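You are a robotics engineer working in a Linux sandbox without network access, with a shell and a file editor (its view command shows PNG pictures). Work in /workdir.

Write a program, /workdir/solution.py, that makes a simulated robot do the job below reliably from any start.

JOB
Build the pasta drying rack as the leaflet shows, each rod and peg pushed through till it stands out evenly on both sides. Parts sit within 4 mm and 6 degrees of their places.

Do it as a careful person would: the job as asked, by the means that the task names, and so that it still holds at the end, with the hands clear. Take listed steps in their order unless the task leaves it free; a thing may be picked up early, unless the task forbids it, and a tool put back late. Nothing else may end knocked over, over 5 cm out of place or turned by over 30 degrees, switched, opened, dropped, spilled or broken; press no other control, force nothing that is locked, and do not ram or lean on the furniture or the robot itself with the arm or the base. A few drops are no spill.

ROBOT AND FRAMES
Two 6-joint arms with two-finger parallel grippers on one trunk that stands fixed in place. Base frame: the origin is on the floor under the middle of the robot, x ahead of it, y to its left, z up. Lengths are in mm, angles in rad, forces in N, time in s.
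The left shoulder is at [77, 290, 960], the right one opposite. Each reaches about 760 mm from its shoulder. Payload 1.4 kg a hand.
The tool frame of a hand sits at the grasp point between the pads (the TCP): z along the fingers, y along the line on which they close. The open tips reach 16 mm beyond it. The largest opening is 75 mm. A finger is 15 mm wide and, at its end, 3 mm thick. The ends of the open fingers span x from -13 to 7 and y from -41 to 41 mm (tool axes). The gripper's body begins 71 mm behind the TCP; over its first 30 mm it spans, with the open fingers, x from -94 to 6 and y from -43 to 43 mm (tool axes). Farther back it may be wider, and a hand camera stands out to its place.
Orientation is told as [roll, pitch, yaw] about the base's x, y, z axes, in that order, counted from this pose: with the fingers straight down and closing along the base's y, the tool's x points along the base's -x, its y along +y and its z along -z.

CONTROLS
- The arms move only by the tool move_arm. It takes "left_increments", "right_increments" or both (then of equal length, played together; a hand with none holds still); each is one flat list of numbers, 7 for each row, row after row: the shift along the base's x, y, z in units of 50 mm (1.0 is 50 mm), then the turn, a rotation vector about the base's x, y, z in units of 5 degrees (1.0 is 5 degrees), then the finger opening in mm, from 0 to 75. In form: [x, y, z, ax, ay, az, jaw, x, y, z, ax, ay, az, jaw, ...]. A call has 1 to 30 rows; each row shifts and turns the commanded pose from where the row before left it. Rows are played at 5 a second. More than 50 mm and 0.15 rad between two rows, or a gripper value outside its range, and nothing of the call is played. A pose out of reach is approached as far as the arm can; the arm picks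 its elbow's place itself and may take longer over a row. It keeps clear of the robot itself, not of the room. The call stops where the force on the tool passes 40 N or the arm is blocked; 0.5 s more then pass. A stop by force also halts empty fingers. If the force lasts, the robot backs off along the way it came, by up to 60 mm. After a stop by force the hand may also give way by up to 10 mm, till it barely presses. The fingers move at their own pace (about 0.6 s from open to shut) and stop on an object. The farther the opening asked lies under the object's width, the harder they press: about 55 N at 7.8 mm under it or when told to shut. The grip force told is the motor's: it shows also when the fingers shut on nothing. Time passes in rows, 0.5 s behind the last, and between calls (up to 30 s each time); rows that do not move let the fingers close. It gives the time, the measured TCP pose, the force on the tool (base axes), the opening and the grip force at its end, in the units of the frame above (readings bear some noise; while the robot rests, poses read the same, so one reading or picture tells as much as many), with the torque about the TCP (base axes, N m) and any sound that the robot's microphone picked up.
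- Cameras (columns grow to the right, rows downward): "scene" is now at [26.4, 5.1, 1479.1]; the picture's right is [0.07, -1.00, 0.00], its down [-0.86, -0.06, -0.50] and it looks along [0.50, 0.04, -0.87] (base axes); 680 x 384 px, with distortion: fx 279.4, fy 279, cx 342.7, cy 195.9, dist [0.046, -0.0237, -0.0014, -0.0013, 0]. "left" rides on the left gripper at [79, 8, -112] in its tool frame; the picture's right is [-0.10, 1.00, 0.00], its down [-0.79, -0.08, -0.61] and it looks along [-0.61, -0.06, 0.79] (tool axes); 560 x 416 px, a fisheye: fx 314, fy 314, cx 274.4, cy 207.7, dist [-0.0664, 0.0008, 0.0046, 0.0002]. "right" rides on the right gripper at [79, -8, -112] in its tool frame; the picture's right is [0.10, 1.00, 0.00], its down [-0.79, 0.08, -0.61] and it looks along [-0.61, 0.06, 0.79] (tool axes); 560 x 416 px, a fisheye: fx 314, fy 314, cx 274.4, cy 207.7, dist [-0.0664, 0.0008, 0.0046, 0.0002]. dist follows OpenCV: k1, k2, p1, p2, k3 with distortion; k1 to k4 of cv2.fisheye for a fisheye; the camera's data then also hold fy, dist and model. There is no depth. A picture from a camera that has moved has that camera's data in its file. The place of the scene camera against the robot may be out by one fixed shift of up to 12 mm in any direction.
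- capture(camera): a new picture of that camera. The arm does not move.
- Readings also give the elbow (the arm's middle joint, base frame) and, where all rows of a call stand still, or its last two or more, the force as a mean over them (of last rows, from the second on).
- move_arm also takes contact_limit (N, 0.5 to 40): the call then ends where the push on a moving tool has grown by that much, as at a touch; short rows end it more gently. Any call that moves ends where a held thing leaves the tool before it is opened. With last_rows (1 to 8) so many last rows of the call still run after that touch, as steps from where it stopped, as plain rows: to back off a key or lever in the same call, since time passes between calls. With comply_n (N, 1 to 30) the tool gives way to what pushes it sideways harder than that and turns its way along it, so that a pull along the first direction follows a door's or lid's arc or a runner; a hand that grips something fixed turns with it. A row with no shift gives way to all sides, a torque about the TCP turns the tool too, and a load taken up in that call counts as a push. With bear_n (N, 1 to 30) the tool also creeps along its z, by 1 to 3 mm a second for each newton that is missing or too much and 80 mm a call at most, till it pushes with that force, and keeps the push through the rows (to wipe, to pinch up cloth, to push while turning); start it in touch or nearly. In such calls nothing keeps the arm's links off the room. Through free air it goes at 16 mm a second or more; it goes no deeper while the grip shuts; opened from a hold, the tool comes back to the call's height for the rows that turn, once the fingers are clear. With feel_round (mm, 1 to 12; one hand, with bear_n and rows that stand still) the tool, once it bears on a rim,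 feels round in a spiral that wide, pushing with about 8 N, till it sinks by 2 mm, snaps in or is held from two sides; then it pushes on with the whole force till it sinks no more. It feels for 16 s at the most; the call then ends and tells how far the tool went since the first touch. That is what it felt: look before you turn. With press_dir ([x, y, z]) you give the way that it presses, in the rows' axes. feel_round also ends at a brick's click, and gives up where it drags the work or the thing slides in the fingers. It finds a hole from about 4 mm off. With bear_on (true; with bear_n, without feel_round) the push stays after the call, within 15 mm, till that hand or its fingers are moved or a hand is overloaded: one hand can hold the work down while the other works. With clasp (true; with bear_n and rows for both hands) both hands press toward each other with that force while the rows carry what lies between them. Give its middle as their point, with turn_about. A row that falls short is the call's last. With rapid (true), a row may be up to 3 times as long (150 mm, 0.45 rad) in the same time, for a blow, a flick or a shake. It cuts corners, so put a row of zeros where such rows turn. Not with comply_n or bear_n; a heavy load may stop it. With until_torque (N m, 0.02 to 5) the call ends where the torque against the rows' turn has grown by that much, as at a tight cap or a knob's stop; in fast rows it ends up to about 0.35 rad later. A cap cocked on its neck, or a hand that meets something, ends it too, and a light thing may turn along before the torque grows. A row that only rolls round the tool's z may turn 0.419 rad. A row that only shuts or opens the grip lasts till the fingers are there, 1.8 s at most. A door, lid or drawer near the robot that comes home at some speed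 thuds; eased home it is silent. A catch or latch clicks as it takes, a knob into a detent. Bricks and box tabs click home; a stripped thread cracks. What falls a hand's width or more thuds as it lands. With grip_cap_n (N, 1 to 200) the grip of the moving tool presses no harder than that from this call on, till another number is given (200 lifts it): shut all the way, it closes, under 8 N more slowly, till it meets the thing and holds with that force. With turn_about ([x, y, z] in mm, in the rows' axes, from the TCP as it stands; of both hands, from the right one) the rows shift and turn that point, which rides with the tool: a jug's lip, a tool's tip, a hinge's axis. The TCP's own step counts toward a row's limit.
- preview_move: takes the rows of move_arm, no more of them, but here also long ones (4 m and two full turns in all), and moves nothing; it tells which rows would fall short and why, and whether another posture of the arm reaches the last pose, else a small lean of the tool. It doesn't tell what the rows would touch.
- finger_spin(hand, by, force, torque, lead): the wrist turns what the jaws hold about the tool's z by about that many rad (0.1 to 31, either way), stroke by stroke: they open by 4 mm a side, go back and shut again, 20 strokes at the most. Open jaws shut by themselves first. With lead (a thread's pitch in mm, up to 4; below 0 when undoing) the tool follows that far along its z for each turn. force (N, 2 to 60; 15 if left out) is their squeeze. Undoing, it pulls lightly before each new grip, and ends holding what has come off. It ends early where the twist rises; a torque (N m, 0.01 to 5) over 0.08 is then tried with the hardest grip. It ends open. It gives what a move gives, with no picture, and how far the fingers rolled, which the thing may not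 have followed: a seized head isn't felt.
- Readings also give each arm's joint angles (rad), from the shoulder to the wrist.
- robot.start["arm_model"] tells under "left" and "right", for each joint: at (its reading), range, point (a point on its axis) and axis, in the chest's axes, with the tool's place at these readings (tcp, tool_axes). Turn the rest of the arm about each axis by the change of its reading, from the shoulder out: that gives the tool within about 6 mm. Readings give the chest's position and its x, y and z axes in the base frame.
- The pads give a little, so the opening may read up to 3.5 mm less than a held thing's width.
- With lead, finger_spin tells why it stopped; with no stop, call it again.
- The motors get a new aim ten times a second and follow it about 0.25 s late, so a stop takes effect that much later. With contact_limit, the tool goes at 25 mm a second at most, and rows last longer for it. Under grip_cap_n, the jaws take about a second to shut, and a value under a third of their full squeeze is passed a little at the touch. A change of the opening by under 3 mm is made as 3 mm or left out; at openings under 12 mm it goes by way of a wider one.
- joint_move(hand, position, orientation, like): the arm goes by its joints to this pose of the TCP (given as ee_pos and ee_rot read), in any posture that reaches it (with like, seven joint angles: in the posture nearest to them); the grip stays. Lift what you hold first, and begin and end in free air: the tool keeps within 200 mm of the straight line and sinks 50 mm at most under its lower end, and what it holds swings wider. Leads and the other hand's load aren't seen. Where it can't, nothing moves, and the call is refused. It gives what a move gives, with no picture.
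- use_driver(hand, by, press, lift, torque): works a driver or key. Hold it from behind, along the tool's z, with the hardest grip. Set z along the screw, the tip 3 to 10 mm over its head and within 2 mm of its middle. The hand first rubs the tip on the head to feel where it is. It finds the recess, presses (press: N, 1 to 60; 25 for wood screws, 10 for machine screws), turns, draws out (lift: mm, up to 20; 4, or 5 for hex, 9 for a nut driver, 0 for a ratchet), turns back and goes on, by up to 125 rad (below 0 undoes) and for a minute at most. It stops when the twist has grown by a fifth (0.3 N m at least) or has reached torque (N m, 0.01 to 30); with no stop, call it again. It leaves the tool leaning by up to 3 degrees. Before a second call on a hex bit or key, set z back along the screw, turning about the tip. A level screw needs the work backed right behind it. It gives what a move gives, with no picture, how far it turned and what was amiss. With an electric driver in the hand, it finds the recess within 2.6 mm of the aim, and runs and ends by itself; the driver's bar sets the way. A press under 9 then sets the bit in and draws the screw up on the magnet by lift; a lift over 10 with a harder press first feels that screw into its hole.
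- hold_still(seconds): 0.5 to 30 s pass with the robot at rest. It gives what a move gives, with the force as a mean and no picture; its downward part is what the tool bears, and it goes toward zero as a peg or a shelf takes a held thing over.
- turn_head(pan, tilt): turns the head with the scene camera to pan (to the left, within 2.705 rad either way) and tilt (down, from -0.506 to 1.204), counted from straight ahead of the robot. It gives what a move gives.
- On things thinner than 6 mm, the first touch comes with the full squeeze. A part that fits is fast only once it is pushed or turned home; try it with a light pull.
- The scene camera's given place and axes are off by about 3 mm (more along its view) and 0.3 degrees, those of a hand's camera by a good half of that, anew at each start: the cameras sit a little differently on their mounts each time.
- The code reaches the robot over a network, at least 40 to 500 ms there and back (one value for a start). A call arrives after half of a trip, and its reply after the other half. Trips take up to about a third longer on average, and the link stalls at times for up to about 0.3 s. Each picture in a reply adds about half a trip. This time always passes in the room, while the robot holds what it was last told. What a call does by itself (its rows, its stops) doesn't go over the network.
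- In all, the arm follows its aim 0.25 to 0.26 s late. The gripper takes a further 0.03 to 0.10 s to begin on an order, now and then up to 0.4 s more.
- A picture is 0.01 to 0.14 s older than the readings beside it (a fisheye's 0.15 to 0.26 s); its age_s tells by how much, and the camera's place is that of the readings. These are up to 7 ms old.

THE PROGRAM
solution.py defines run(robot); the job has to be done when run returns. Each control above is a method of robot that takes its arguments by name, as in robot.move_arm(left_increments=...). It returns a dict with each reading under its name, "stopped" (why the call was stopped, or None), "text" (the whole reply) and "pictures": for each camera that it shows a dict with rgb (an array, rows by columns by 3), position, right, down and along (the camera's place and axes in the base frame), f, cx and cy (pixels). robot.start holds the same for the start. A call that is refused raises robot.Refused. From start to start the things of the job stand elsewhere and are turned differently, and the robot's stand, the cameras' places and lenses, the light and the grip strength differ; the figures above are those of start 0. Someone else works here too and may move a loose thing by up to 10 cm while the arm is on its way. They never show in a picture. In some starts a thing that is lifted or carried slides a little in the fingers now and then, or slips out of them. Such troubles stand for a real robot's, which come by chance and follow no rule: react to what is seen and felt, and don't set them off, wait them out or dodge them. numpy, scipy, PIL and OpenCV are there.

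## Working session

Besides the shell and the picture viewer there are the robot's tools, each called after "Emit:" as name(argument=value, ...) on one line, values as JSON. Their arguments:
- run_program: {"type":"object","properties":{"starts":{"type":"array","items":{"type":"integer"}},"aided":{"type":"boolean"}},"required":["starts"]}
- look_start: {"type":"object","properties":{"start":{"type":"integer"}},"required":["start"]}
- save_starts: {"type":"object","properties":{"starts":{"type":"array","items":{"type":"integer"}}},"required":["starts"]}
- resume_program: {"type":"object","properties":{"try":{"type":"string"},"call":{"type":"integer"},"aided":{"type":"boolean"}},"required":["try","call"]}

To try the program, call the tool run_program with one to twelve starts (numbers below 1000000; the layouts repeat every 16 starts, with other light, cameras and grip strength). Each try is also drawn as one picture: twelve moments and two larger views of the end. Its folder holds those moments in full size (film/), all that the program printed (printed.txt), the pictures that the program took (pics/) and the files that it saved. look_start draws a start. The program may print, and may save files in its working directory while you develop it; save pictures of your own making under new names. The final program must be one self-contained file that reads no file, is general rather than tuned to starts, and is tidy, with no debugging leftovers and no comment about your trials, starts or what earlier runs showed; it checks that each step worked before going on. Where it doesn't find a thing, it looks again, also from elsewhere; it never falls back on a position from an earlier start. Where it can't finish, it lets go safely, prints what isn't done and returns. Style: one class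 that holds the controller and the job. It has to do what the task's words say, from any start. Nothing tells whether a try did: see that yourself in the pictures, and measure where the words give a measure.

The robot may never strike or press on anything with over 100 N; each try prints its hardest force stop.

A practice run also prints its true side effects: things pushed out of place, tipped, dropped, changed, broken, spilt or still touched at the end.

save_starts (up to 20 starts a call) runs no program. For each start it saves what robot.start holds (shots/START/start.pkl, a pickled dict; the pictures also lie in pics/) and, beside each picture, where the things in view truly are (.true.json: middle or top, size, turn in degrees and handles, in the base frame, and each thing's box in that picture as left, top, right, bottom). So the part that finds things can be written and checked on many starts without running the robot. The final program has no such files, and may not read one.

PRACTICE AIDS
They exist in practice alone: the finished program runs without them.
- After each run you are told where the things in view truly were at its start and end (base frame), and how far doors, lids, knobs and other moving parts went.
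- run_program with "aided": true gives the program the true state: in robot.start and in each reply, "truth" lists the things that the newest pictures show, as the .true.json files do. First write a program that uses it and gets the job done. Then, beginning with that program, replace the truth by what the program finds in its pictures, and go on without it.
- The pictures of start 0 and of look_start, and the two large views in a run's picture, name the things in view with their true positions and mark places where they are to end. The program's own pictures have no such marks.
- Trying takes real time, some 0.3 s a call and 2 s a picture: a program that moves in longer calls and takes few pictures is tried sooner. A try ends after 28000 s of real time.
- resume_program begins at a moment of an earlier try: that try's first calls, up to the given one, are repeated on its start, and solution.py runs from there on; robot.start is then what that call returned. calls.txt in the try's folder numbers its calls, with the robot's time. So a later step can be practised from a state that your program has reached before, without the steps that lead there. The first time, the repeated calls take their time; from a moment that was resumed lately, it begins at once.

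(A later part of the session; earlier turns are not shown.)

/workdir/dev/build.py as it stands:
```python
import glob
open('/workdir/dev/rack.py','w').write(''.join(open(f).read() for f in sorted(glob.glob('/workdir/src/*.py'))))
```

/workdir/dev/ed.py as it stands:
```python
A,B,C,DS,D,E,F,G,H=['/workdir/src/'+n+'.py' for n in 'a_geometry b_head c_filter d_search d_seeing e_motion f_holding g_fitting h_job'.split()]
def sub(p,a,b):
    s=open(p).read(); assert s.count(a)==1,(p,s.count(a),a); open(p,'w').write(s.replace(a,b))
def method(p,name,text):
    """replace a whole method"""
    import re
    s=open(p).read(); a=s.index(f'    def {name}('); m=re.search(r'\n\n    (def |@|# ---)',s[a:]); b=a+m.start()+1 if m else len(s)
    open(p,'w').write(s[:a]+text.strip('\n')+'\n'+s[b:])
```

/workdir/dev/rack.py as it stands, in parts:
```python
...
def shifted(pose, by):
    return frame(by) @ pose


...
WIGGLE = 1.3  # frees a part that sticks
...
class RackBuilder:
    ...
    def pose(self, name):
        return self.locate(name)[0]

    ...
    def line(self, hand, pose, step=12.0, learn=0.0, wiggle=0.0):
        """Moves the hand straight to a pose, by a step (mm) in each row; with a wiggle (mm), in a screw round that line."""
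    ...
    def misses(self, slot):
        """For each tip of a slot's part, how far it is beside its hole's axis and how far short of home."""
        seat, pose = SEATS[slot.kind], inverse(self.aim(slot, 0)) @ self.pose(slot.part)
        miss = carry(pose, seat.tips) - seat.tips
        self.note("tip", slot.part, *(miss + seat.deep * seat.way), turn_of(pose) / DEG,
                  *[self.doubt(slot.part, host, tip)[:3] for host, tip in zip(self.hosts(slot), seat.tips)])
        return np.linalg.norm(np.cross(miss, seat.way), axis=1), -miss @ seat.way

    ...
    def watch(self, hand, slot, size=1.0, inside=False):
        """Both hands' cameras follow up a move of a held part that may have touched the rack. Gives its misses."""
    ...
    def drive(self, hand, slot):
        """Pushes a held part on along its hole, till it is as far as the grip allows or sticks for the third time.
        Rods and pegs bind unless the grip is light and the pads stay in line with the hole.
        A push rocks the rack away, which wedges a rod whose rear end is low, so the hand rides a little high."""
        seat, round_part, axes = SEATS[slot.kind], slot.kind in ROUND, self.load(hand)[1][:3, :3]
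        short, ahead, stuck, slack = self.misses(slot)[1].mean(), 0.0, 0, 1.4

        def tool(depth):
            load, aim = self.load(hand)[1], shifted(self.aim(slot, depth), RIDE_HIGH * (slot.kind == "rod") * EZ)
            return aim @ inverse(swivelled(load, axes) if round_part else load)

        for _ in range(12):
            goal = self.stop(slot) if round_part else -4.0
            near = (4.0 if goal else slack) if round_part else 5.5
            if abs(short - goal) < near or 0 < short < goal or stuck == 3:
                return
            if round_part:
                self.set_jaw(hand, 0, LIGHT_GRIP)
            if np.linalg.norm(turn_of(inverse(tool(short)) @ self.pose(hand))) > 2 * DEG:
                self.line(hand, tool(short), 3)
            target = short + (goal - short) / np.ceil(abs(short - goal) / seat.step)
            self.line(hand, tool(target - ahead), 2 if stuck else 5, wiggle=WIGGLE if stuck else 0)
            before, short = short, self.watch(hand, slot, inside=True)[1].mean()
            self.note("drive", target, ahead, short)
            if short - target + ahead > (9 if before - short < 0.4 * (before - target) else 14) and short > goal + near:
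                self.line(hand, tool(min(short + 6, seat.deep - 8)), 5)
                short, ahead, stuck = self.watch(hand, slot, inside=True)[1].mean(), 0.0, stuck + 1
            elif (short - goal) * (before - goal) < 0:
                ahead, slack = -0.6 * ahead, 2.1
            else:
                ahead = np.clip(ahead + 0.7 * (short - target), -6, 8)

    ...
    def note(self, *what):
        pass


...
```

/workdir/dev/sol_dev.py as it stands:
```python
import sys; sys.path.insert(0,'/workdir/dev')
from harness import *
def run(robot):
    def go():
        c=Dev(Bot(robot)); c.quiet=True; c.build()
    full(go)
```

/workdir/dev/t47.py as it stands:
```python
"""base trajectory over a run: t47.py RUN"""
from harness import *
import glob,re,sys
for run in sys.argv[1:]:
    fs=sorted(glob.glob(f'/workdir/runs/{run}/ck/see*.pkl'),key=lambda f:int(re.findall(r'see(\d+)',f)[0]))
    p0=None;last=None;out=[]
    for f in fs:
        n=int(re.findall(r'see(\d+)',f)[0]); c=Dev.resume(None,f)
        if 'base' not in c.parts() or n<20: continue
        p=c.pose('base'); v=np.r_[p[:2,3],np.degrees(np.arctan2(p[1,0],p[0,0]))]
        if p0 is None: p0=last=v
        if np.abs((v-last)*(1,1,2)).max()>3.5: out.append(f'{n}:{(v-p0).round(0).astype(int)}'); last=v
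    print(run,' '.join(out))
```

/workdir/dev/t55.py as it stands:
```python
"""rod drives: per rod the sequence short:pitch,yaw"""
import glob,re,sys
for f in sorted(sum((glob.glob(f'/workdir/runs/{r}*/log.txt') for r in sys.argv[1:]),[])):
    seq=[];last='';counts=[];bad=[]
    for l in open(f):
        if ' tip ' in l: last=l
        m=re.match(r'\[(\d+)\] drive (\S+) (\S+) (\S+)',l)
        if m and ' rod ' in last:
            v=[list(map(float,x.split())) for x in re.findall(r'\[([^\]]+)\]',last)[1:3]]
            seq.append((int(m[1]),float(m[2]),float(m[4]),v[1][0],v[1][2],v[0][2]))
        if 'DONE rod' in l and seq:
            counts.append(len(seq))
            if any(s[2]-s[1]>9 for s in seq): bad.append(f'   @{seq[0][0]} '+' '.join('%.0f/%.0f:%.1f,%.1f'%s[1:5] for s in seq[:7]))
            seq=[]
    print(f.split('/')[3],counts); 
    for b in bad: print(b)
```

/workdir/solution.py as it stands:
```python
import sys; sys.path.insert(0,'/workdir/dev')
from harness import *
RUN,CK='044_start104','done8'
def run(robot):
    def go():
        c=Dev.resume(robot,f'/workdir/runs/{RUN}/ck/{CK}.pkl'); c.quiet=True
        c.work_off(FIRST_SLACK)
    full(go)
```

```bash
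cd /workdir/dev; grep -B1 " drive " ../runs/048_start104/log.txt | grep -v "^--" | cut -c1-100
```

```text
[554] tip rod 3 [ 0.11 45.21  0.23] [-0.13  0.45 -0.5 ] [0.4  0.48 0.25]
[554] drive 103.88267473170373 0.0 104.78725869722788
[557] tip rod 3 [ 0.87 77.79  0.92] [ 0.61  0.59 -0.84] [0.44 0.38 0.19]
[557] drive 69.85817246481858 0.6332087758669075 72.21017447210477
[560] tip rod 3 [ 2.28 79.55  2.46] [ 2.25 -0.02 -1.95] [0.5  0.42 0.21]
[560] drive 48.14011631473652 2.2796101809672393 70.44698302054624
[566] tip rod 3 [  0.39 113.32   0.97] [ 0.51  0.46 -0.19] [0.4  0.31 0.24]
[566] drive 33.678546338669264 0.0 36.67682096309086
[569] tip rod 3 [  0.77 133.84   1.5 ] [ 0.76  0.16 -0.33] [0.42 0.54 0.27]
[569] drive 18.33841048154543 2.098792237095118 16.15736432742011
[572] tip rod 3 [  3.07 139.51   4.01] [ 1.87 -0.   -1.27] [0.45 0.64 0.31]
[572] drive 0.0 0.5720599292073949 10.487682913983235
[578] tip rod 3 [  2.82 141.56   4.46] [ 2.03  0.12 -1.16] [0.44 0.64 0.31]
[578] drive 0.0 0.0 8.440139262972181
[581] tip rod 3 [  2.61 147.57   3.5 ] [ 1.47  0.4  -1.12] [0.44 0.54 0.3 ]
[581] drive 0.0 5.9080974840805265 2.431588645327139
[584] tip rod 3 [ -3.5  161.66   0.12] [-0.15  0.25  1.37] [0.52 0.44 0.31]
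[584] drive 0.0 7.610209535809524 -11.661991183716395
[588] tip rod 3 [  0.78 147.29   1.  ] [ 0.33  0.45 -0.38] [0.42 0.47 0.28]
[588] drive 0.0 -4.566125721485714 2.7145745134579613
[591] tip rod 3 [  0.46 150.73   0.82] [ 0.42 -0.08 -0.19] [0.43 0.48 0.29]
[591] drive 0.0 2.7396754328914286 -0.7287121246121444
```

```bash
cd /workdir/dev; cat > t57.py <<'E'
import glob,re,sys,numpy as np
S=[]
for f in sorted(sum((glob.glob(f'/workdir/runs/{r}*/log.txt') for r in sys.argv[1:]),[])):
    last='';seq=[];k=0
    for l in open(f):
        if ' tip ' in l: last=l
        m=re.match(r'\[(\d+)\] drive (\S+) (\S+) (\S+)',l)
        if m and ' rod ' in last:
            v=[list(map(float,x.split())) for x in re.findall(r'\[([^\]]+)\]',last)[1:3]]
            seq.append((v[1][0],v[1][2]))
        if 'DONE rod' in l and seq:
            if len(seq)>=4: S.append((k,np.array(seq[:4])))
            seq=[];k+=1
K=np.array([k for k,_ in S]); A=np.array([a for _,a in S]); ok=np.abs(A).max((1,2))<1.2
print(len(A),ok.sum())
for c,n in enumerate(('pitch','yaw')):
    B=A[ok,:,c]; print(n,'mean',B.mean(0).round(2),'std',B.std(0).round(2),'slope',[round(np.polyfit(B[:,i],B[:,i+1],1)[0],2) for i in range(3)], 'by hole',[A[ok&(K==k),:,c].mean().round(2) for k in range(5)])
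E
python t57.py 035 036 037 043 044 045
```

```text
124 120
pitch mean [-0.06 -0.07 -0.09 -0.06] std [0.18 0.24 0.28 0.38] slope [np.float64(0.72), np.float64(0.85), np.float64(1.1)] by hole [np.float64(-0.19), np.float64(-0.15), np.float64(-0.06), np.float64(0.01), np.float64(0.08)]
yaw mean [0.03 0.06 0.08 0.1 ] std [0.27 0.29 0.3  0.32] slope [np.float64(0.65), np.float64(0.74), np.float64(0.84)] by hole [np.float64(0.09), np.float64(0.09), np.float64(0.07), np.float64(0.08), np.float64(-0.01)]
```

```bash
cd /workdir/dev; export OMP_NUM_THREADS=1 OPENBLAS_NUM_THREADS=1
python - <<'E'
from ed import *
sub(G,'''        short, ahead, stuck, slack = self.misses(slot)[1].mean(), 0.0, 0, 1.4
''','''        short, ahead, aside, stuck, slack = self.misses(slot)[1].mean(), 0.0, np.zeros(3), 0, 1.4
''')
sub(G,'''            self.line(hand, tool(target - ahead), 2 if stuck else 5, wiggle=WIGGLE if stuck else 0)
            before, short = short, self.watch(hand, slot, inside=True)[1].mean()
            self.note("drive", target, ahead, short)
''','''            self.line(hand, shifted(tool(target - ahead), aside), 2 if stuck else 5, wiggle=WIGGLE if stuck else 0)
            before, short = short, self.watch(hand, slot, inside=True)[1].mean()
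            if slot.kind == "rod":
                aside = np.clip(aside + 0.6 * (tool(short) - self.pose(hand))[:3, 3], -2.5, 2.5)
            self.note("drive", target, ahead, short, aside)
''')
E
python build.py; grep -n "def drive" -A42 rack.py
```

```text
1734:    def drive(self, hand, slot):
1735-        """Pushes a held part on along its hole, till it is as far as the grip allows or sticks for the third time.
1736-        Rods and pegs bind unless the grip is light and the pads stay in line with the hole.
1737-        A push rocks the rack away, which wedges a rod whose rear end is low, so the hand rides a little high."""
1738-        seat, round_part, axes = SEATS[slot.kind], slot.kind in ROUND, self.load(hand)[1][:3, :3]
1739-        short, ahead, aside, stuck, slack = self.misses(slot)[1].mean(), 0.0, np.zeros(3), 0, 1.4
1740-
1741-        def tool(depth):
1742-            load, aim = self.load(hand)[1], shifted(self.aim(slot, depth), RIDE_HIGH * (slot.kind == "rod") * EZ)
1743-            return aim @ inverse(swivelled(load, axes) if round_part else load)
1744-
1745-        for _ in range(12):
1746-            goal = self.stop(slot) if round_part else -4.0
1747-            near = (4.0 if goal else slack) if round_part else 5.5
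1748-            if abs(short - goal) < near or 0 < short < goal or stuck == 3:
1749-                return
1750-            if round_part:
1751-                self.set_jaw(hand, 0, LIGHT_GRIP)
1752-            if np.linalg.norm(turn_of(inverse(tool(short)) @ self.pose(hand))) > 2 * DEG:
1753-                self.line(hand, tool(short), 3)
1754-            target = short + (goal - short) / np.ceil(abs(short - goal) / seat.step)
1755-            self.line(hand, shifted(tool(target - ahead), aside), 2 if stuck else 5, wiggle=WIGGLE if stuck else 0)
1756-            before, short = short, self.watch(hand, slot, inside=True)[1].mean()
1757-            if slot.kind == "rod":
1758-                aside = np.clip(aside + 0.6 * (tool(short) - self.pose(hand))[:3, 3], -2.5, 2.5)
1759-            self.note("drive", target, ahead, short, aside)
1760-            if short - target + ahead > (9 if before - short < 0.4 * (before - target) else 14) and short > goal + near:
1761-                self.line(hand, tool(min(short + 6, seat.deep - 8)), 5)
1762-                short, ahead, stuck = self.watch(hand, slot, inside=True)[1].mean(), 0.0, stuck + 1
1763-            elif (short - goal) * (before - goal) < 0:
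1764-                ahead, slack = -0.6 * ahead, 2.1
1765-            else:
1766-                ahead = np.clip(ahead + 0.7 * (short - target), -6, 8)
1767-
1768-    def inspect(self, slot):
1769-        """Looks how far a part that no hand holds has gone in: from where the hands are, then from other places."""
1770-        seat, name, hosts, ends, seen = SEATS[slot.kind], slot.part, self.hosts(slot), 0.0, False
1771-        hands = sorted(HANDS, key=lambda hand: np.linalg.norm(self.pose(hand)[:3, 3] - self.pose(name)[:3, 3]))
1772-        self.allow_move(name, 1.5)
1773-        self.thread(slot)
1774-        for attempt, hand in enumerate(hands[::-1] + hands * 2):
1775-            lost = self.look(hand, [name, hosts[0]]) if attempt > 1 else self.see(hand, [name, *hosts])
1776-            self.note("inspect", name, lost, np.round(self.fits[name], 2))
```

Emit:
resume_program(try="044_start104", call=516)

```text
start 104: the program ran to its end; ended at 1346 s after 57 calls; force stops 0; side effects: none; picture: runs/049_start104/film.png
truly, at the start (base frame, mm): rack base middle [546.0, -106.0, 751.0], turned -98.0 degrees; top beam middle [532.0, 42.0, 754.0], turned -89.0 degrees; upright middle [591.0, 138.0, 751.0], turned -8.0 degrees; locking peg middle [660.0, -319.0, 761.0], turned -90.0 degrees; upright middle [566.0, 251.0, 751.0], turned -12.0 degrees; locking peg middle [700.0, -319.0, 761.0], turned -90.0 degrees; drying rod middle [373.0, -391.0, 762.0], turned -100.0 degrees; drying rod middle [410.0, -398.0, 762.0], turned -100.0 degrees; drying rod middle [448.0, -404.0, 762.0], turned -100.0 degrees; drying rod middle [485.0, -411.0, 762.0], turned -100.0 degrees; drying rod middle [522.0, -418.0, 762.0], turned -100.0 degrees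; rod rest middle [448.0, -404.0, 751.0], turned -100.0 degrees; peg rest middle [680.0, -319.0, 750.0], turned -90.0 degrees
truly, at the end (base frame, mm): rack base middle [546.0, -106.0, 751.0], turned -98.0 degrees; top beam middle [547.0, -105.0, 946.0], turned -98.0 degrees; upright middle [436.0, -89.0, 864.0], turned -98.0 degrees; locking peg middle [658.0, -120.0, 966.0], turned -97.0 degrees; upright middle [657.0, -122.0, 864.0], turned -98.0 degrees; locking peg middle [436.0, -88.0, 966.0], turned -99.0 degrees; drying rod middle [622.0, -118.0, 945.0], turned -99.0 degrees; drying rod middle [584.0, -110.0, 945.0], turned -99.0 degrees; drying rod middle [547.0, -105.0, 945.0], turned -98.0 degrees; drying rod middle [509.0, -99.0, 945.0], turned -98.0 degrees; drying rod middle [471.0, -95.0, 945.0], turned -98.0 degrees; rod rest middle [447.0, -404.0, 751.0], turned -100.0 degrees; peg rest middle [680.0, -319.0, 750.0], turned -90.0 degrees
real 81 s
```

```bash
cd /workdir/dev; grep -B1 " drive " ../runs/049_start104/log.txt | grep -v "^--" | cut -c1-110
```

```text
[560] tip rod 3 [ 0.02 46.8  -0.08] [-0.15 -0.19  0.35] [0.41 0.33 0.21]
[560] drive 103.78936295219583 0.0 103.20266634529693 [-0.   -0.03 -0.27]
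[563] tip rod 3 [ 0.62 80.96  0.82] [ 0.52  0.21 -0.64] [0.46 0.49 0.19]
[563] drive 68.80177756353129 -0.41068762482922805 69.04249049934619 [-0.32 -0.01  1.79]
[566] tip rod 3 [  0.64 114.04   0.68] [ 0.18  0.51 -0.44] [0.42 0.56 0.24]
[566] drive 34.52124524967309 -0.24218856975879957 35.95605255663246 [-0.14 -0.08  2.5 ]
[569] tip rod 3 [ -0.13 149.5    0.01] [-0.15  0.55 -0.03] [0.43 0.5  0.31]
[569] drive 0.0 0.7621765451127551 0.4982219455853283 [ 0.23 -0.19  2.5 ]
```

```bash
cd /workdir/dev; export OMP_NUM_THREADS=1 OPENBLAS_NUM_THREADS=1
python - <<'E'
from ed import *
sub(G,'''self.pose(hand))[:3, 3], -2.5, 2.5)''','''self.pose(hand))[:3, 3], -3.5, 3.5)''')
E
python build.py; cp sol_dev.py ../solution.py; rm -rf ../runs/03[56]_*/ck ../runs/04[6-9]_*
```

```text
(no output)
```

Emit:
run_program(starts=[200,201,202,203,204,205,206,207,208,209,210,211])

```text
start 200: the program ran to its end; ended at 1582 s after 761 calls; force stops 0; side effects: none; picture: runs/050_start200/film.png
truly, at the start (base frame, mm): rack base middle [546.0, -106.0, 751.0], turned -98.0 degrees; top beam middle [532.0, 42.0, 754.0], turned -89.0 degrees; upright middle [591.0, 138.0, 751.0], turned -8.0 degrees; locking peg middle [660.0, -319.0, 761.0], turned -90.0 degrees; upright middle [566.0, 251.0, 751.0], turned -12.0 degrees; locking peg middle [700.0, -319.0, 761.0], turned -90.0 degrees; drying rod middle [373.0, -391.0, 762.0], turned -100.0 degrees; drying rod middle [410.0, -398.0, 762.0], turned -100.0 degrees; drying rod middle [448.0, -404.0, 762.0], turned -100.0 degrees; drying rod middle [485.0, -411.0, 762.0], turned -100.0 degrees; drying rod middle [522.0, -418.0, 762.0], turned -100.0 degrees; rod rest middle [448.0, -404.0, 751.0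], turned -100.0 degrees
truly, at the end (base frame, mm): rack base middle [546.0, -106.0, 751.0], turned -98.0 degrees; top beam middle [547.0, -106.0, 946.0], turned -98.0 degrees; upright middle [436.0, -89.0, 864.0], turned -98.0 degrees; locking peg middle [658.0, -121.0, 966.0], turned -98.0 degrees; upright middle [657.0, -122.0, 864.0], turned -98.0 degrees; locking peg middle [436.0, -89.0, 966.0], turned -98.0 degrees; drying rod middle [622.0, -118.0, 945.0], turned -98.0 degrees; drying rod middle [585.0, -111.0, 945.0], turned -99.0 degrees; drying rod middle [547.0, -106.0, 945.0], turned -98.0 degrees; drying rod middle [509.0, -103.0, 945.0], turned -98.0 degrees; drying rod middle [472.0, -94.0, 945.0], turned -99.0 degrees; rod rest middle [447.0, -404.0, 751.0], turned -100.0 degrees
The rack is built.
real 1769 s

start 201: the program ran to its end; ended at 1371 s after 662 calls; force stops 0; side effects: none; picture: runs/050_start201/film.png
truly, at the start (base frame, mm): rack base middle [560.0, -60.0, 751.0], turned 85.0 degrees; top beam middle [577.0, 130.0, 754.0], turned -97.0 degrees; upright middle [558.0, 218.0, 751.0], turned 1.0 degrees; locking peg middle [702.0, -270.0, 761.0], turned -88.0 degrees; upright middle [536.0, 325.0, 751.0], turned 15.0 degrees; locking peg middle [742.0, -268.0, 761.0], turned -88.0 degrees; drying rod middle [436.0, -357.0, 762.0], turned -90.0 degrees; drying rod middle [474.0, -357.0, 762.0], turned -90.0 degrees; drying rod middle [512.0, -357.0, 762.0], turned -90.0 degrees; drying rod middle [550.0, -357.0, 762.0], turned -90.0 degrees; drying rod middle [588.0, -358.0, 762.0], turned -90.0 degrees; rod rest middle [512.0, -357.0, 751.0], turned -90.0 degrees
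truly, at the end (base frame, mm): rack base middle [560.0, -60.0, 751.0], turned 85.0 degrees; top beam middle [560.0, -60.0, 946.0], turned -95.0 degrees; upright middle [448.0, -51.0, 864.0], turned -95.0 degrees; locking peg middle [671.0, -71.0, 966.0], turned -93.0 degrees; upright middle [671.0, -69.0, 864.0], turned -94.0 degrees; locking peg middle [448.0, -51.0, 966.0], turned -95.0 degrees; drying rod middle [636.0, -67.0, 945.0], turned -95.0 degrees; drying rod middle [598.0, -65.0, 945.0], turned -95.0 degrees; drying rod middle [560.0, -60.0, 945.0], turned -95.0 degrees; drying rod middle [522.0, -56.0, 945.0], turned -95.0 degrees; drying rod middle [485.0, -53.0, 945.0], turned -95.0 degrees; rod rest middle [511.0, -357.0, 751.0], turned -90.0 degrees
The rack is built.
real 1599 s

start 202: the program ran to its end; ended at 1317 s after 621 calls; force stops 0; side effects: none; picture: runs/050_start202/film.png
truly, at the start (base frame, mm): rack base middle [550.0, -123.0, 751.0], turned 86.0 degrees; top beam middle [542.0, 11.0, 754.0], turned -86.0 degrees; upright middle [513.0, 102.0, 751.0], turned 14.0 degrees; locking peg middle [622.0, -337.0, 761.0], turned -94.0 degrees; upright middle [562.0, 245.0, 751.0], turned -7.0 degrees; locking peg middle [662.0, -340.0, 761.0], turned -94.0 degrees; drying rod middle [401.0, -367.0, 762.0], turned -90.0 degrees; drying rod middle [439.0, -367.0, 762.0], turned -90.0 degrees; drying rod middle [477.0, -367.0, 762.0], turned -90.0 degrees; drying rod middle [515.0, -366.0, 762.0], turned -90.0 degrees; drying rod middle [553.0, -366.0, 762.0], turned -90.0 degrees; rod rest middle [477.0, -367.0, 751.0], turned -90.0 degrees
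truly, at the end (base frame, mm): rack base middle [550.0, -123.0, 751.0], turned 86.0 degrees; top beam middle [551.0, -123.0, 946.0], turned -94.0 degrees; upright middle [662.0, -131.0, 864.0], turned -94.0 degrees; locking peg middle [662.0, -129.0, 966.0], turned -94.0 degrees; upright middle [439.0, -115.0, 864.0], turned -94.0 degrees; locking peg middle [440.0, -115.0, 966.0], turned -94.0 degrees; drying rod middle [627.0, -127.0, 945.0], turned -94.0 degrees; drying rod middle [589.0, -124.0, 945.0], turned -94.0 degrees; drying rod middle [551.0, -124.0, 945.0], turned -94.0 degrees; drying rod middle [513.0, -121.0, 945.0], turned -94.0 degrees; drying rod middle [475.0, -118.0, 945.0], turned -94.0 degrees; rod rest middle [478.0, -367.0, 751.0], turned -89.0 degrees
The rack is built.
real 1557 s

start 203: the program ran to its end; ended at 1352 s after 688 calls; force stops 0; side effects: none; picture: runs/050_start203/film.png
truly, at the start (base frame, mm): rack base middle [518.0, 61.0, 751.0], turned -86.0 degrees; top beam middle [554.0, 258.0, 754.0], turned -91.0 degrees; upright middle [565.0, 324.0, 751.0], turned 1.0 degrees; locking peg middle [610.0, -112.0, 761.0], turned -89.0 degrees; upright middle [642.0, 428.0, 751.0], turned 24.0 degrees; locking peg middle [650.0, -112.0, 761.0], turned -89.0 degrees; drying rod middle [357.0, -168.0, 762.0], turned -94.0 degrees; drying rod middle [395.0, -171.0, 762.0], turned -94.0 degrees; drying rod middle [433.0, -173.0, 762.0], turned -94.0 degrees; drying rod middle [471.0, -176.0, 762.0], turned -94.0 degrees; drying rod middle [509.0, -179.0, 762.0], turned -94.0 degrees; rod rest middle [433.0, -173.0, 751.0], turned -94.0 degrees; peg rest middle [630.0, -112.0, 750.0], turned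 -89.0 degrees
truly, at the end (base frame, mm): rack base middle [519.0, 61.0, 751.0], turned -86.0 degrees; top beam middle [519.0, 61.0, 946.0], turned -86.0 degrees; upright middle [631.0, 69.0, 864.0], turned -86.0 degrees; locking peg middle [631.0, 68.0, 966.0], turned -86.0 degrees; upright middle [407.0, 53.0, 864.0], turned -86.0 degrees; locking peg middle [408.0, 52.0, 966.0], turned -86.0 degrees; drying rod middle [596.0, 66.0, 945.0], turned -86.0 degrees; drying rod middle [557.0, 65.0, 945.0], turned -86.0 degrees; drying rod middle [520.0, 61.0, 945.0], turned -86.0 degrees; drying rod middle [482.0, 58.0, 945.0], turned -86.0 degrees; drying rod middle [444.0, 55.0, 946.0], turned -86.0 degrees; rod rest middle [433.0, -173.0, 751.0], turned -94.0 degrees
The rack is built.
real 1627 s

start 204: the program ran to its end; ended at 1278 s after 591 calls; force stops 0; side effects: none; picture: runs/050_start204/film.png
truly, at the start (base frame, mm): rack base middle [444.0, -52.0, 751.0], turned 108.0 degrees; top beam middle [424.0, 123.0, 754.0], turned -93.0 degrees; upright middle [488.0, 208.0, 751.0], turned -7.0 degrees; locking peg middle [546.0, -302.0, 761.0], turned -66.0 degrees; upright middle [413.0, 321.0, 751.0], turned 19.0 degrees; locking peg middle [582.0, -286.0, 761.0], turned -66.0 degrees; drying rod middle [312.0, -333.0, 762.0], turned -105.0 degrees; drying rod middle [349.0, -343.0, 762.0], turned -105.0 degrees; drying rod middle [386.0, -353.0, 762.0], turned -105.0 degrees; drying rod middle [422.0, -362.0, 762.0], turned -105.0 degrees; drying rod middle [459.0, -372.0, 762.0], turned -105.0 degrees; rod rest middle [386.0, -353.0, 751.0], turned -105.0 degrees; peg rest middle [564.0, -294.0, 750.0], turned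 -66.0 degrees; leaflet middle [748.0, -110.0, 873.0], turned -94.0 degrees
truly, at the end (base frame, mm): rack base middle [444.0, -52.0, 751.0], turned 108.0 degrees; top beam middle [444.0, -51.0, 946.0], turned -72.0 degrees; upright middle [337.0, -85.0, 864.0], turned -72.0 degrees; locking peg middle [551.0, -19.0, 966.0], turned 108.0 degrees; upright middle [551.0, -18.0, 864.0], turned -72.0 degrees; locking peg middle [337.0, -87.0, 966.0], turned 108.0 degrees; drying rod middle [480.0, -41.0, 945.0], turned -72.0 degrees; drying rod middle [516.0, -29.0, 945.0], turned -72.0 degrees; drying rod middle [445.0, -53.0, 945.0], turned -72.0 degrees; drying rod middle [407.0, -62.0, 945.0], turned -72.0 degrees; drying rod middle [371.0, -75.0, 945.0], turned -73.0 degrees; rod rest middle [385.0, -352.0, 751.0], turned -105.0 degrees; peg rest middle [565.0, -294.0, 750.0], turned -68.0 degrees
[308] STOPPED move_arm stopped in row 9 (right hand): the held thing left the tool; the commanded pose is now the measured one
Trouble: the rod 1 slipped out of the fingers.
The rack is built.
real 1437 s

start 205: the program ran to its end; ended at 1207 s after 594 calls; force stops 0; side effects: none; picture: runs/050_start205/film.png
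truly, at the start (base frame, mm): rack base middle [582.0, -12.0, 751.0], turned 88.0 degrees; top beam middle [599.0, 158.0, 754.0], turned -76.0 degrees; upright middle [549.0, 269.0, 751.0], turned 1.0 degrees; locking peg middle [656.0, -194.0, 761.0], turned -89.0 degrees; upright middle [538.0, 353.0, 751.0], turned -3.0 degrees; locking peg middle [696.0, -193.0, 761.0], turned -89.0 degrees; drying rod middle [402.0, -238.0, 762.0], turned -98.0 degrees; drying rod middle [440.0, -243.0, 762.0], turned -98.0 degrees; drying rod middle [477.0, -248.0, 762.0], turned -98.0 degrees; drying rod middle [515.0, -254.0, 762.0], turned -98.0 degrees; drying rod middle [553.0, -259.0, 762.0], turned -98.0 degrees; rod rest middle [477.0, -248.0, 751.0], turned -98.0 degrees; peg rest middle [676.0, -194.0, 750.0], turned -89.0 degrees
truly, at the end (base frame, mm): rack base middle [582.0, -12.0, 751.0], turned 88.0 degrees; top beam middle [582.0, -12.0, 946.0], turned 88.0 degrees; upright middle [470.0, -9.0, 864.0], turned -92.0 degrees; locking peg middle [694.0, -15.0, 966.0], turned -93.0 degrees; upright middle [694.0, -15.0, 864.0], turned -92.0 degrees; locking peg middle [470.0, -10.0, 966.0], turned -92.0 degrees; drying rod middle [658.0, -13.0, 945.0], turned -92.0 degrees; drying rod middle [620.0, -13.0, 945.0], turned -92.0 degrees; drying rod middle [582.0, -11.0, 945.0], turned -92.0 degrees; drying rod middle [544.0, -10.0, 945.0], turned -92.0 degrees; drying rod middle [506.0, -10.0, 946.0], turned -91.0 degrees; rod rest middle [476.0, -248.0, 751.0], turned -98.0 degrees
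The rack is built.
real 1422 s

start 206: the program ran to its end; ended at 1270 s after 599 calls; force stops 0; side effects: none; picture: runs/050_start206/film.png
truly, at the start (base frame, mm): rack base middle [428.0, 59.0, 751.0], turned 86.0 degrees; top beam middle [447.0, 182.0, 754.0], turned 89.0 degrees; upright middle [426.0, 304.0, 751.0], turned -23.0 degrees; locking peg middle [554.0, -97.0, 761.0], turned -71.0 degrees; upright middle [495.0, 460.0, 751.0], turned 0.0 degrees; locking peg middle [592.0, -84.0, 761.0], turned -71.0 degrees; drying rod middle [326.0, -218.0, 762.0], turned -91.0 degrees; drying rod middle [364.0, -219.0, 762.0], turned -91.0 degrees; drying rod middle [402.0, -219.0, 762.0], turned -91.0 degrees; drying rod middle [440.0, -219.0, 762.0], turned -91.0 degrees; drying rod middle [478.0, -220.0, 762.0], turned -91.0 degrees; rod rest middle [402.0, -219.0, 751.0], turned -91.0 degrees; peg rest middle [573.0, -91.0, 750.0], turned -71.0 degrees
truly, at the end (base frame, mm): rack base middle [428.0, 59.0, 751.0], turned 86.0 degrees; top beam middle [429.0, 60.0, 946.0], turned 86.0 degrees; upright middle [540.0, 52.0, 864.0], turned -94.0 degrees; locking peg middle [540.0, 53.0, 966.0], turned -94.0 degrees; upright middle [317.0, 67.0, 864.0], turned -94.0 degrees; locking peg middle [317.0, 66.0, 966.0], turned -94.0 degrees; drying rod middle [504.0, 53.0, 945.0], turned -94.0 degrees; drying rod middle [467.0, 55.0, 945.0], turned -94.0 degrees; drying rod middle [429.0, 59.0, 945.0], turned -94.0 degrees; drying rod middle [391.0, 61.0, 945.0], turned -94.0 degrees; drying rod middle [354.0, 65.0, 946.0], turned -94.0 degrees; rod rest middle [401.0, -219.0, 751.0], turned -91.0 degrees
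Trouble: the upright 0 cannot be seen in the expected place.
The rack is built.
real 1625 s

start 207: the program ran to its end; ended at 1416 s after 699 calls; force stops 0; side effects: none; picture: runs/050_start207/film.png
truly, at the start (base frame, mm): rack base middle [546.0, 90.0, 751.0], turned -94.0 degrees; top beam middle [504.0, 240.0, 754.0], turned -79.0 degrees; upright middle [500.0, 329.0, 751.0], turned -3.0 degrees; locking peg middle [633.0, -61.0, 761.0], turned -92.0 degrees; upright middle [510.0, 476.0, 751.0], turned -2.0 degrees; locking peg middle [673.0, -62.0, 761.0], turned -92.0 degrees; drying rod middle [382.0, -212.0, 762.0], turned -83.0 degrees; drying rod middle [420.0, -207.0, 762.0], turned -83.0 degrees; drying rod middle [457.0, -202.0, 762.0], turned -83.0 degrees; drying rod middle [495.0, -197.0, 762.0], turned -83.0 degrees; drying rod middle [533.0, -193.0, 762.0], turned -83.0 degrees; rod rest middle [457.0, -202.0, 751.0], turned -83.0 degrees
truly, at the end (base frame, mm): rack base middle [546.0, 90.0, 751.0], turned -94.0 degrees; top beam middle [547.0, 91.0, 946.0], turned -94.0 degrees; upright middle [435.0, 97.0, 864.0], turned -94.0 degrees; locking peg middle [658.0, 81.0, 966.0], turned -94.0 degrees; upright middle [658.0, 84.0, 864.0], turned -94.0 degrees; locking peg middle [435.0, 96.0, 966.0], turned -94.0 degrees; drying rod middle [622.0, 87.0, 945.0], turned -94.0 degrees; drying rod middle [585.0, 89.0, 945.0], turned -94.0 degrees; drying rod middle [546.0, 91.0, 945.0], turned -94.0 degrees; drying rod middle [509.0, 94.0, 945.0], turned -94.0 degrees; drying rod middle [470.0, 95.0, 946.0], turned -94.0 degrees; rod rest middle [457.0, -202.0, 751.0], turned -83.0 degrees
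[28] STOPPED move_arm stopped in row 9 (left hand): the held thing left the tool; the commanded pose is now the measured one
Trouble: the upright 1 slipped out of the fingers.
The rack is built.
real 1711 s

start 208: the program ran to its end; ended at 1425 s after 681 calls; force stops 0; side effects: none; picture: runs/050_start208/film.png
truly, at the start (base frame, mm): rack base middle [559.0, 46.0, 751.0], turned -95.0 degrees; top beam middle [587.0, 208.0, 754.0], turned -92.0 degrees; upright middle [537.0, 305.0, 751.0], turned 6.0 degrees; locking peg middle [613.0, -128.0, 761.0], turned -89.0 degrees; upright middle [534.0, 408.0, 751.0], turned 20.0 degrees; locking peg middle [653.0, -128.0, 761.0], turned -89.0 degrees; drying rod middle [356.0, -257.0, 762.0], turned -93.0 degrees; drying rod middle [394.0, -259.0, 762.0], turned -93.0 degrees; drying rod middle [432.0, -261.0, 762.0], turned -93.0 degrees; drying rod middle [470.0, -263.0, 762.0], turned -93.0 degrees; drying rod middle [508.0, -265.0, 762.0], turned -93.0 degrees; rod rest middle [432.0, -261.0, 751.0], turned -93.0 degrees
truly, at the end (base frame, mm): rack base middle [560.0, 47.0, 751.0], turned -94.0 degrees; top beam middle [561.0, 47.0, 946.0], turned -94.0 degrees; upright middle [449.0, 55.0, 864.0], turned -94.0 degrees; locking peg middle [672.0, 38.0, 966.0], turned -96.0 degrees; upright middle [672.0, 39.0, 864.0], turned -94.0 degrees; locking peg middle [449.0, 53.0, 966.0], turned -93.0 degrees; drying rod middle [637.0, 41.0, 945.0], turned -94.0 degrees; drying rod middle [598.0, 44.0, 945.0], turned -94.0 degrees; drying rod middle [561.0, 46.0, 945.0], turned -93.0 degrees; drying rod middle [523.0, 49.0, 945.0], turned -94.0 degrees; drying rod middle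 [485.0, 51.0, 945.0], turned -93.0 degrees; rod rest middle [432.0, -261.0, 751.0], turned -93.0 degrees
The rack is built.
real 1666 s

start 209: the program ran to its end; ended at 1612 s after 745 calls; force stops 0; side effects: none; picture: runs/050_start209/film.png
truly, at the start (base frame, mm): rack base middle [517.0, -121.0, 751.0], turned -104.0 degrees; top beam middle [450.0, 41.0, 754.0], turned 92.0 degrees; upright middle [502.0, 140.0, 751.0], turned 10.0 degrees; locking peg middle [619.0, -314.0, 761.0], turned -89.0 degrees; upright middle [507.0, 271.0, 751.0], turned -16.0 degrees; locking peg middle [659.0, -313.0, 761.0], turned -89.0 degrees; drying rod middle [334.0, -431.0, 762.0], turned -80.0 degrees; drying rod middle [372.0, -424.0, 762.0], turned -80.0 degrees; drying rod middle [409.0, -417.0, 762.0], turned -80.0 degrees; drying rod middle [447.0, -411.0, 762.0], turned -80.0 degrees; drying rod middle [484.0, -404.0, 762.0], turned -80.0 degrees; rod rest middle [409.0, -417.0, 751.0], turned -80.0 degrees
truly, at the end (base frame, mm): rack base middle [514.0, -95.0, 751.0], turned -114.0 degrees; top beam middle [514.0, -95.0, 946.0], turned 66.0 degrees; upright middle [616.0, -141.0, 864.0], turned -114.0 degrees; locking peg middle [617.0, -139.0, 966.0], turned -114.0 degrees; upright middle [412.0, -49.0, 864.0], turned -114.0 degrees; locking peg middle [412.0, -49.0, 966.0], turned -115.0 degrees; drying rod middle [583.0, -127.0, 945.0], turned -113.0 degrees; drying rod middle [548.0, -111.0, 945.0], turned -113.0 degrees; drying rod middle [513.0, -96.0, 945.0], turned -113.0 degrees; drying rod middle [479.0, -80.0, 945.0], turned -113.0 degrees; drying rod middle [444.0, -65.0, 946.0], turned -114.0 degrees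; rod rest middle [409.0, -417.0, 751.0], turned -80.0 degrees
Trouble: the rod 0 ran into something.
The rack is built.
real 1806 s

start 210: the program ran to its end; ended at 1366 s after 598 calls; force stops 0; side effects: none; picture: runs/050_start210/film.png
truly, at the start (base frame, mm): rack base middle [409.0, -81.0, 751.0], turned 94.0 degrees; top beam middle [435.0, 73.0, 754.0], turned -93.0 degrees; upright middle [387.0, 165.0, 751.0], turned 6.0 degrees; locking peg middle [527.0, -302.0, 761.0], turned -86.0 degrees; upright middle [376.0, 271.0, 751.0], turned 8.0 degrees; locking peg middle [567.0, -300.0, 761.0], turned -86.0 degrees; drying rod middle [282.0, -412.0, 762.0], turned -89.0 degrees; drying rod middle [320.0, -411.0, 762.0], turned -89.0 degrees; drying rod middle [358.0, -411.0, 762.0], turned -89.0 degrees; drying rod middle [396.0, -410.0, 762.0], turned -89.0 degrees; drying rod middle [434.0, -409.0, 762.0], turned -89.0 degrees; rod rest middle [358.0, -411.0, 751.0], turned -89.0 degrees; peg rest middle [547.0, -301.0, 750.0], turned -86.0 degrees
truly, at the end (base frame, mm): rack base middle [409.0, -82.0, 751.0], turned 94.0 degrees; top beam middle [409.0, -81.0, 946.0], turned -86.0 degrees; upright middle [298.0, -90.0, 864.0], turned -86.0 degrees; locking peg middle [521.0, -72.0, 966.0], turned -86.0 degrees; upright middle [521.0, -73.0, 864.0], turned -86.0 degrees; locking peg middle [297.0, -90.0, 966.0], turned -86.0 degrees; drying rod middle [485.0, -74.0, 945.0], turned -85.0 degrees; drying rod middle [447.0, -79.0, 945.0], turned -85.0 degrees; drying rod middle [410.0, -80.0, 945.0], turned -86.0 degrees; drying rod middle [372.0, -84.0, 945.0], turned -85.0 degrees; drying rod middle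 [333.0, -88.0, 945.0], turned -86.0 degrees; rod rest middle [358.0, -411.0, 751.0], turned -89.0 degrees; peg rest middle [547.0, -301.0, 750.0], turned -86.0 degrees
The rack is built.
real 1579 s

start 211: the program ran to its end; ended at 1324 s after 574 calls; force stops 0; side effects: none; picture: runs/050_start211/film.png
truly, at the start (base frame, mm): rack base middle [421.0, 91.0, 751.0], turned -113.0 degrees; top beam middle [381.0, 265.0, 754.0], turned -91.0 degrees; upright middle [466.0, 364.0, 751.0], turned 3.0 degrees; locking peg middle [533.0, -134.0, 761.0], turned -93.0 degrees; upright middle [455.0, 431.0, 751.0], turned 4.0 degrees; locking peg middle [573.0, -137.0, 761.0], turned -93.0 degrees; drying rod middle [279.0, -211.0, 762.0], turned -99.0 degrees; drying rod middle [316.0, -217.0, 762.0], turned -99.0 degrees; drying rod middle [354.0, -223.0, 762.0], turned -99.0 degrees; drying rod middle [391.0, -229.0, 762.0], turned -99.0 degrees; drying rod middle [429.0, -236.0, 762.0], turned -99.0 degrees; rod rest middle [354.0, -223.0, 751.0], turned -99.0 degrees; leaflet middle [771.0, 193.0, 873.0], turned -81.0 degrees
truly, at the end (base frame, mm): rack base middle [421.0, 91.0, 751.0], turned -113.0 degrees; top beam middle [422.0, 92.0, 946.0], turned -113.0 degrees; upright middle [318.0, 134.0, 864.0], turned 67.0 degrees; locking peg middle [525.0, 47.0, 966.0], turned -113.0 degrees; upright middle [525.0, 48.0, 864.0], turned -113.0 degrees; locking peg middle [318.0, 133.0, 966.0], turned -113.0 degrees; drying rod middle [491.0, 62.0, 945.0], turned -113.0 degrees; drying rod middle [457.0, 76.0, 945.0], turned -113.0 degrees; drying rod middle [422.0, 92.0, 945.0], turned -113.0 degrees; drying rod middle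 [388.0, 107.0, 945.0], turned -113.0 degrees; drying rod middle [352.0, 120.0, 945.0], turned -113.0 degrees; rod rest middle [353.0, -223.0, 751.0], turned -100.0 degrees
Trouble: the upright 1 cannot be seen in the expected place.
The rack is built.
real 1646 s
```

```bash
cd /workdir/dev; export OMP_NUM_THREADS=1 OPENBLAS_NUM_THREADS=1; python t55.py 050; python t47.py 050_start209;  grep -B22 -A22 "^Trouble" ../runs/050_start209/log.txt | cut -c1-190
```

```text
050_start200 [5, 5, 4, 13, 6]
   @563 104/104:-0.1,0.1 69/70:-0.2,0.5 35/34:0.0,0.1 0/1:-0.0,0.4 0/-1:-0.1,0.3 0/4:0.3,0.5 0/-4:-0.8,-1.0
050_start201 [4, 4, 4, 8, 5]
   @512 103/154:-0.1,-0.1 107/108:-0.0,-0.1 81/80:-0.1,0.2 53/56:-0.6,0.0 28/27:-0.1,0.0 0/-1:-0.3,0.6 26/28:0.1,-0.1
050_start202 [5, 4, 7, 4, 4]
050_start203 [4, 4, 4, 4, 4]
050_start204 [5, 4, 4, 4, 4]
050_start205 [5, 4, 5, 4, 4]
050_start206 [4, 7, 4, 5, 4]
050_start207 [5, 4, 4, 4, 5]
050_start208 [4, 5, 4, 5, 5, 2]
050_start209 [4, 4, 4, 4, 5]
050_start210 [4, 4, 4, 4, 5]
050_start211 [4, 4, 4, 4, 4]
050_start209 109:[ 4 -1 -1] 587:[2 2 0] 593:[ 0  8 -3] 599:[-3 19 -7] 617:[-4 24 -9] 664:[ -4  28 -10]
[607] see left bae:1.00/599 bem:0.77/232 up1:0.65/89 ro2:0.64/147 pe1:0.73/116
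[608] tip rod 0 [-3.68  0.83  2.17] [0.23 0.34 0.26] [1.06 1.42 2.66]
[610] see left bae:1.00/601 bem:0.78/232 up1:0.71/89 ro2:0.67/147 ro3:0.76/298 pe1:0.73/116
[611] tip rod 0 [-3.78  1.09  0.11] [0.04 0.35 0.02] [1.   1.43 2.53]
[613] see left bae:0.99/601 bem:0.75/230 up0:0.85/456 up1:0.62/89 ro2:0.54/147 ro3:0.75/298 pe1:0.69/110
[614] tip rod 0 [-0.79  1.51 -0.29] [ 0.07 -0.02  0.14] [0.98 1.45 2.45]
[616] see left bae:0.97/612 up0:0.88/476 ro0:0.90/403 ro2:0.50/152 ro3:0.68/277 pe1:0.74/117
[617] tip rod 0 [ 0.67  2.8  -3.36] [2.11 0.11 0.54] [1.1  1.5  2.72]
[619] see left bae:1.00/602 up0:0.93/464 ro0:0.74/405 ro2:0.44/153 ro3:0.73/282 pe1:0.76/118
[620] tip rod 0 [-0.58 -0.31  5.43] [ 3.17 -0.03  1.64] [1.14 0.91 2.85]
[622] see left bae:0.97/608 up0:0.93/465 ro0:0.98/418 ro2:0.41/153 ro3:0.72/281 pe1:0.64/118
[623] tip rod 0 [-1.39  0.47 -0.79] [ 0.29 -0.33  0.08] [1.04 1.24 2.63]
[625] see left bae:0.95/621 bem:0.75/227 ro0:0.98/429 ro2:0.48/149 ro3:0.68/266 pe1:0.62/136
[626] tip rod 0 [-0.48  2.46 -4.52] [ 0.92 -0.24  0.44] [1.11 1.4  2.82]
[628] see left bae:0.97/624 ro0:0.82/425 ro2:0.59/163 ro3:0.76/265 pe1:0.56/130
[629] tip rod 0 [-0.46 -0.47  7.65] [ 2.87 -0.08  0.91] [1.15 0.94 2.82]
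[632] see left bae:0.82/519 up0:0.61/113 ro0:0.79/218 pe1:0.57/123
[632] sight ['rod 0', 'beam'] [] [0.34 0.6  0.7 ]
[635] see left bae:0.74/325 bem:0.91/711 ro2:0.53/184 ro3:0.32/268 ro4:0.70/129 pe1:0.37/78
[635] sight ['rod 0', 'beam'] [] [0.33 0.6  0.35]
[635] tip rod 0 [-1.54 -0.36 14.77] [ 4.66 -0.15  1.55] [0.33 0.6  0.35]
[636] TEXT right hand out of reach, approached as far as the arm can: row 6 (row 6: joint 6 at its end (1 is at the shoulder); short by 6.0 mm and 0.0 rad)
Trouble: the rod 0 ran into something.
[636] tip rod 0 [ 1.33 -9.8  -0.78] [0.06 0.   0.12] [1.4  1.11 1.38]
[639] tip rod 0 [ 15.68 -38.07   3.33] [ 0.45  0.   -0.97] [1.72 1.31 1.78]
[647] grasp rod 0 25 [ 0.6  -3.61  0.45]
[648] grasp rod 0 0 [-0.49  0.24 -0.46]
[649] closed rod 0 10.5
[655] see left bae:0.51/91 ro1:0.66/126 ro2:0.35/65 ro4:0.37/67
[658] see right bem:0.94/496 pe1:0.56/105
[658] sight ['rod 0', 'beam'] [] [1.34 1.33 0.32]
[661] see right bem:0.83/406 pe1:0.47/111
[661] sight ['rod 0', 'beam'] [] [0.51 0.6  0.36]
[664] see right bem:0.95/603 ro2:0.94/419 ro3:0.94/433 pe1:0.50/108
[664] sight ['rod 0', 'beam'] [] [0.43 0.55 0.2 ]
[666] see right bem:0.93/603 ro2:0.95/419 ro3:0.94/433 pe1:0.54/108
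[667] see left ro1:0.73/141 ro3:0.55/74 ro4:0.70/120
[667] tip rod 0 [-4.   -5.98 -0.57] [ 0.06 -0.29  0.41] [0.5  1.05 0.21]
[669] see right bem:0.96/601 ro2:0.95/419 ro3:0.94/433 pe1:0.57/108
[670] see left ro1:0.63/151 ro3:0.69/93 ro4:0.66/140
[670] tip rod 0 [-0.19  2.31 -0.08] [-0.18  0.16 -0.04] [0.4  0.99 0.2 ]
[672] see right bem:0.92/609 up0:0.80/318 ro2:0.91/407 ro3:0.94/426 pe1:0.62/105
[673] see left ro2:0.75/118 ro3:0.80/96 ro4:0.53/148
[673] tip rod 0 [-1.37  3.37 -2.88] [1.16 0.16 0.39] [0.41 1.05 0.22]
[675] see right bem:0.94/596 ro2:0.94/420 ro3:0.94/434 pe1:0.51/108
```

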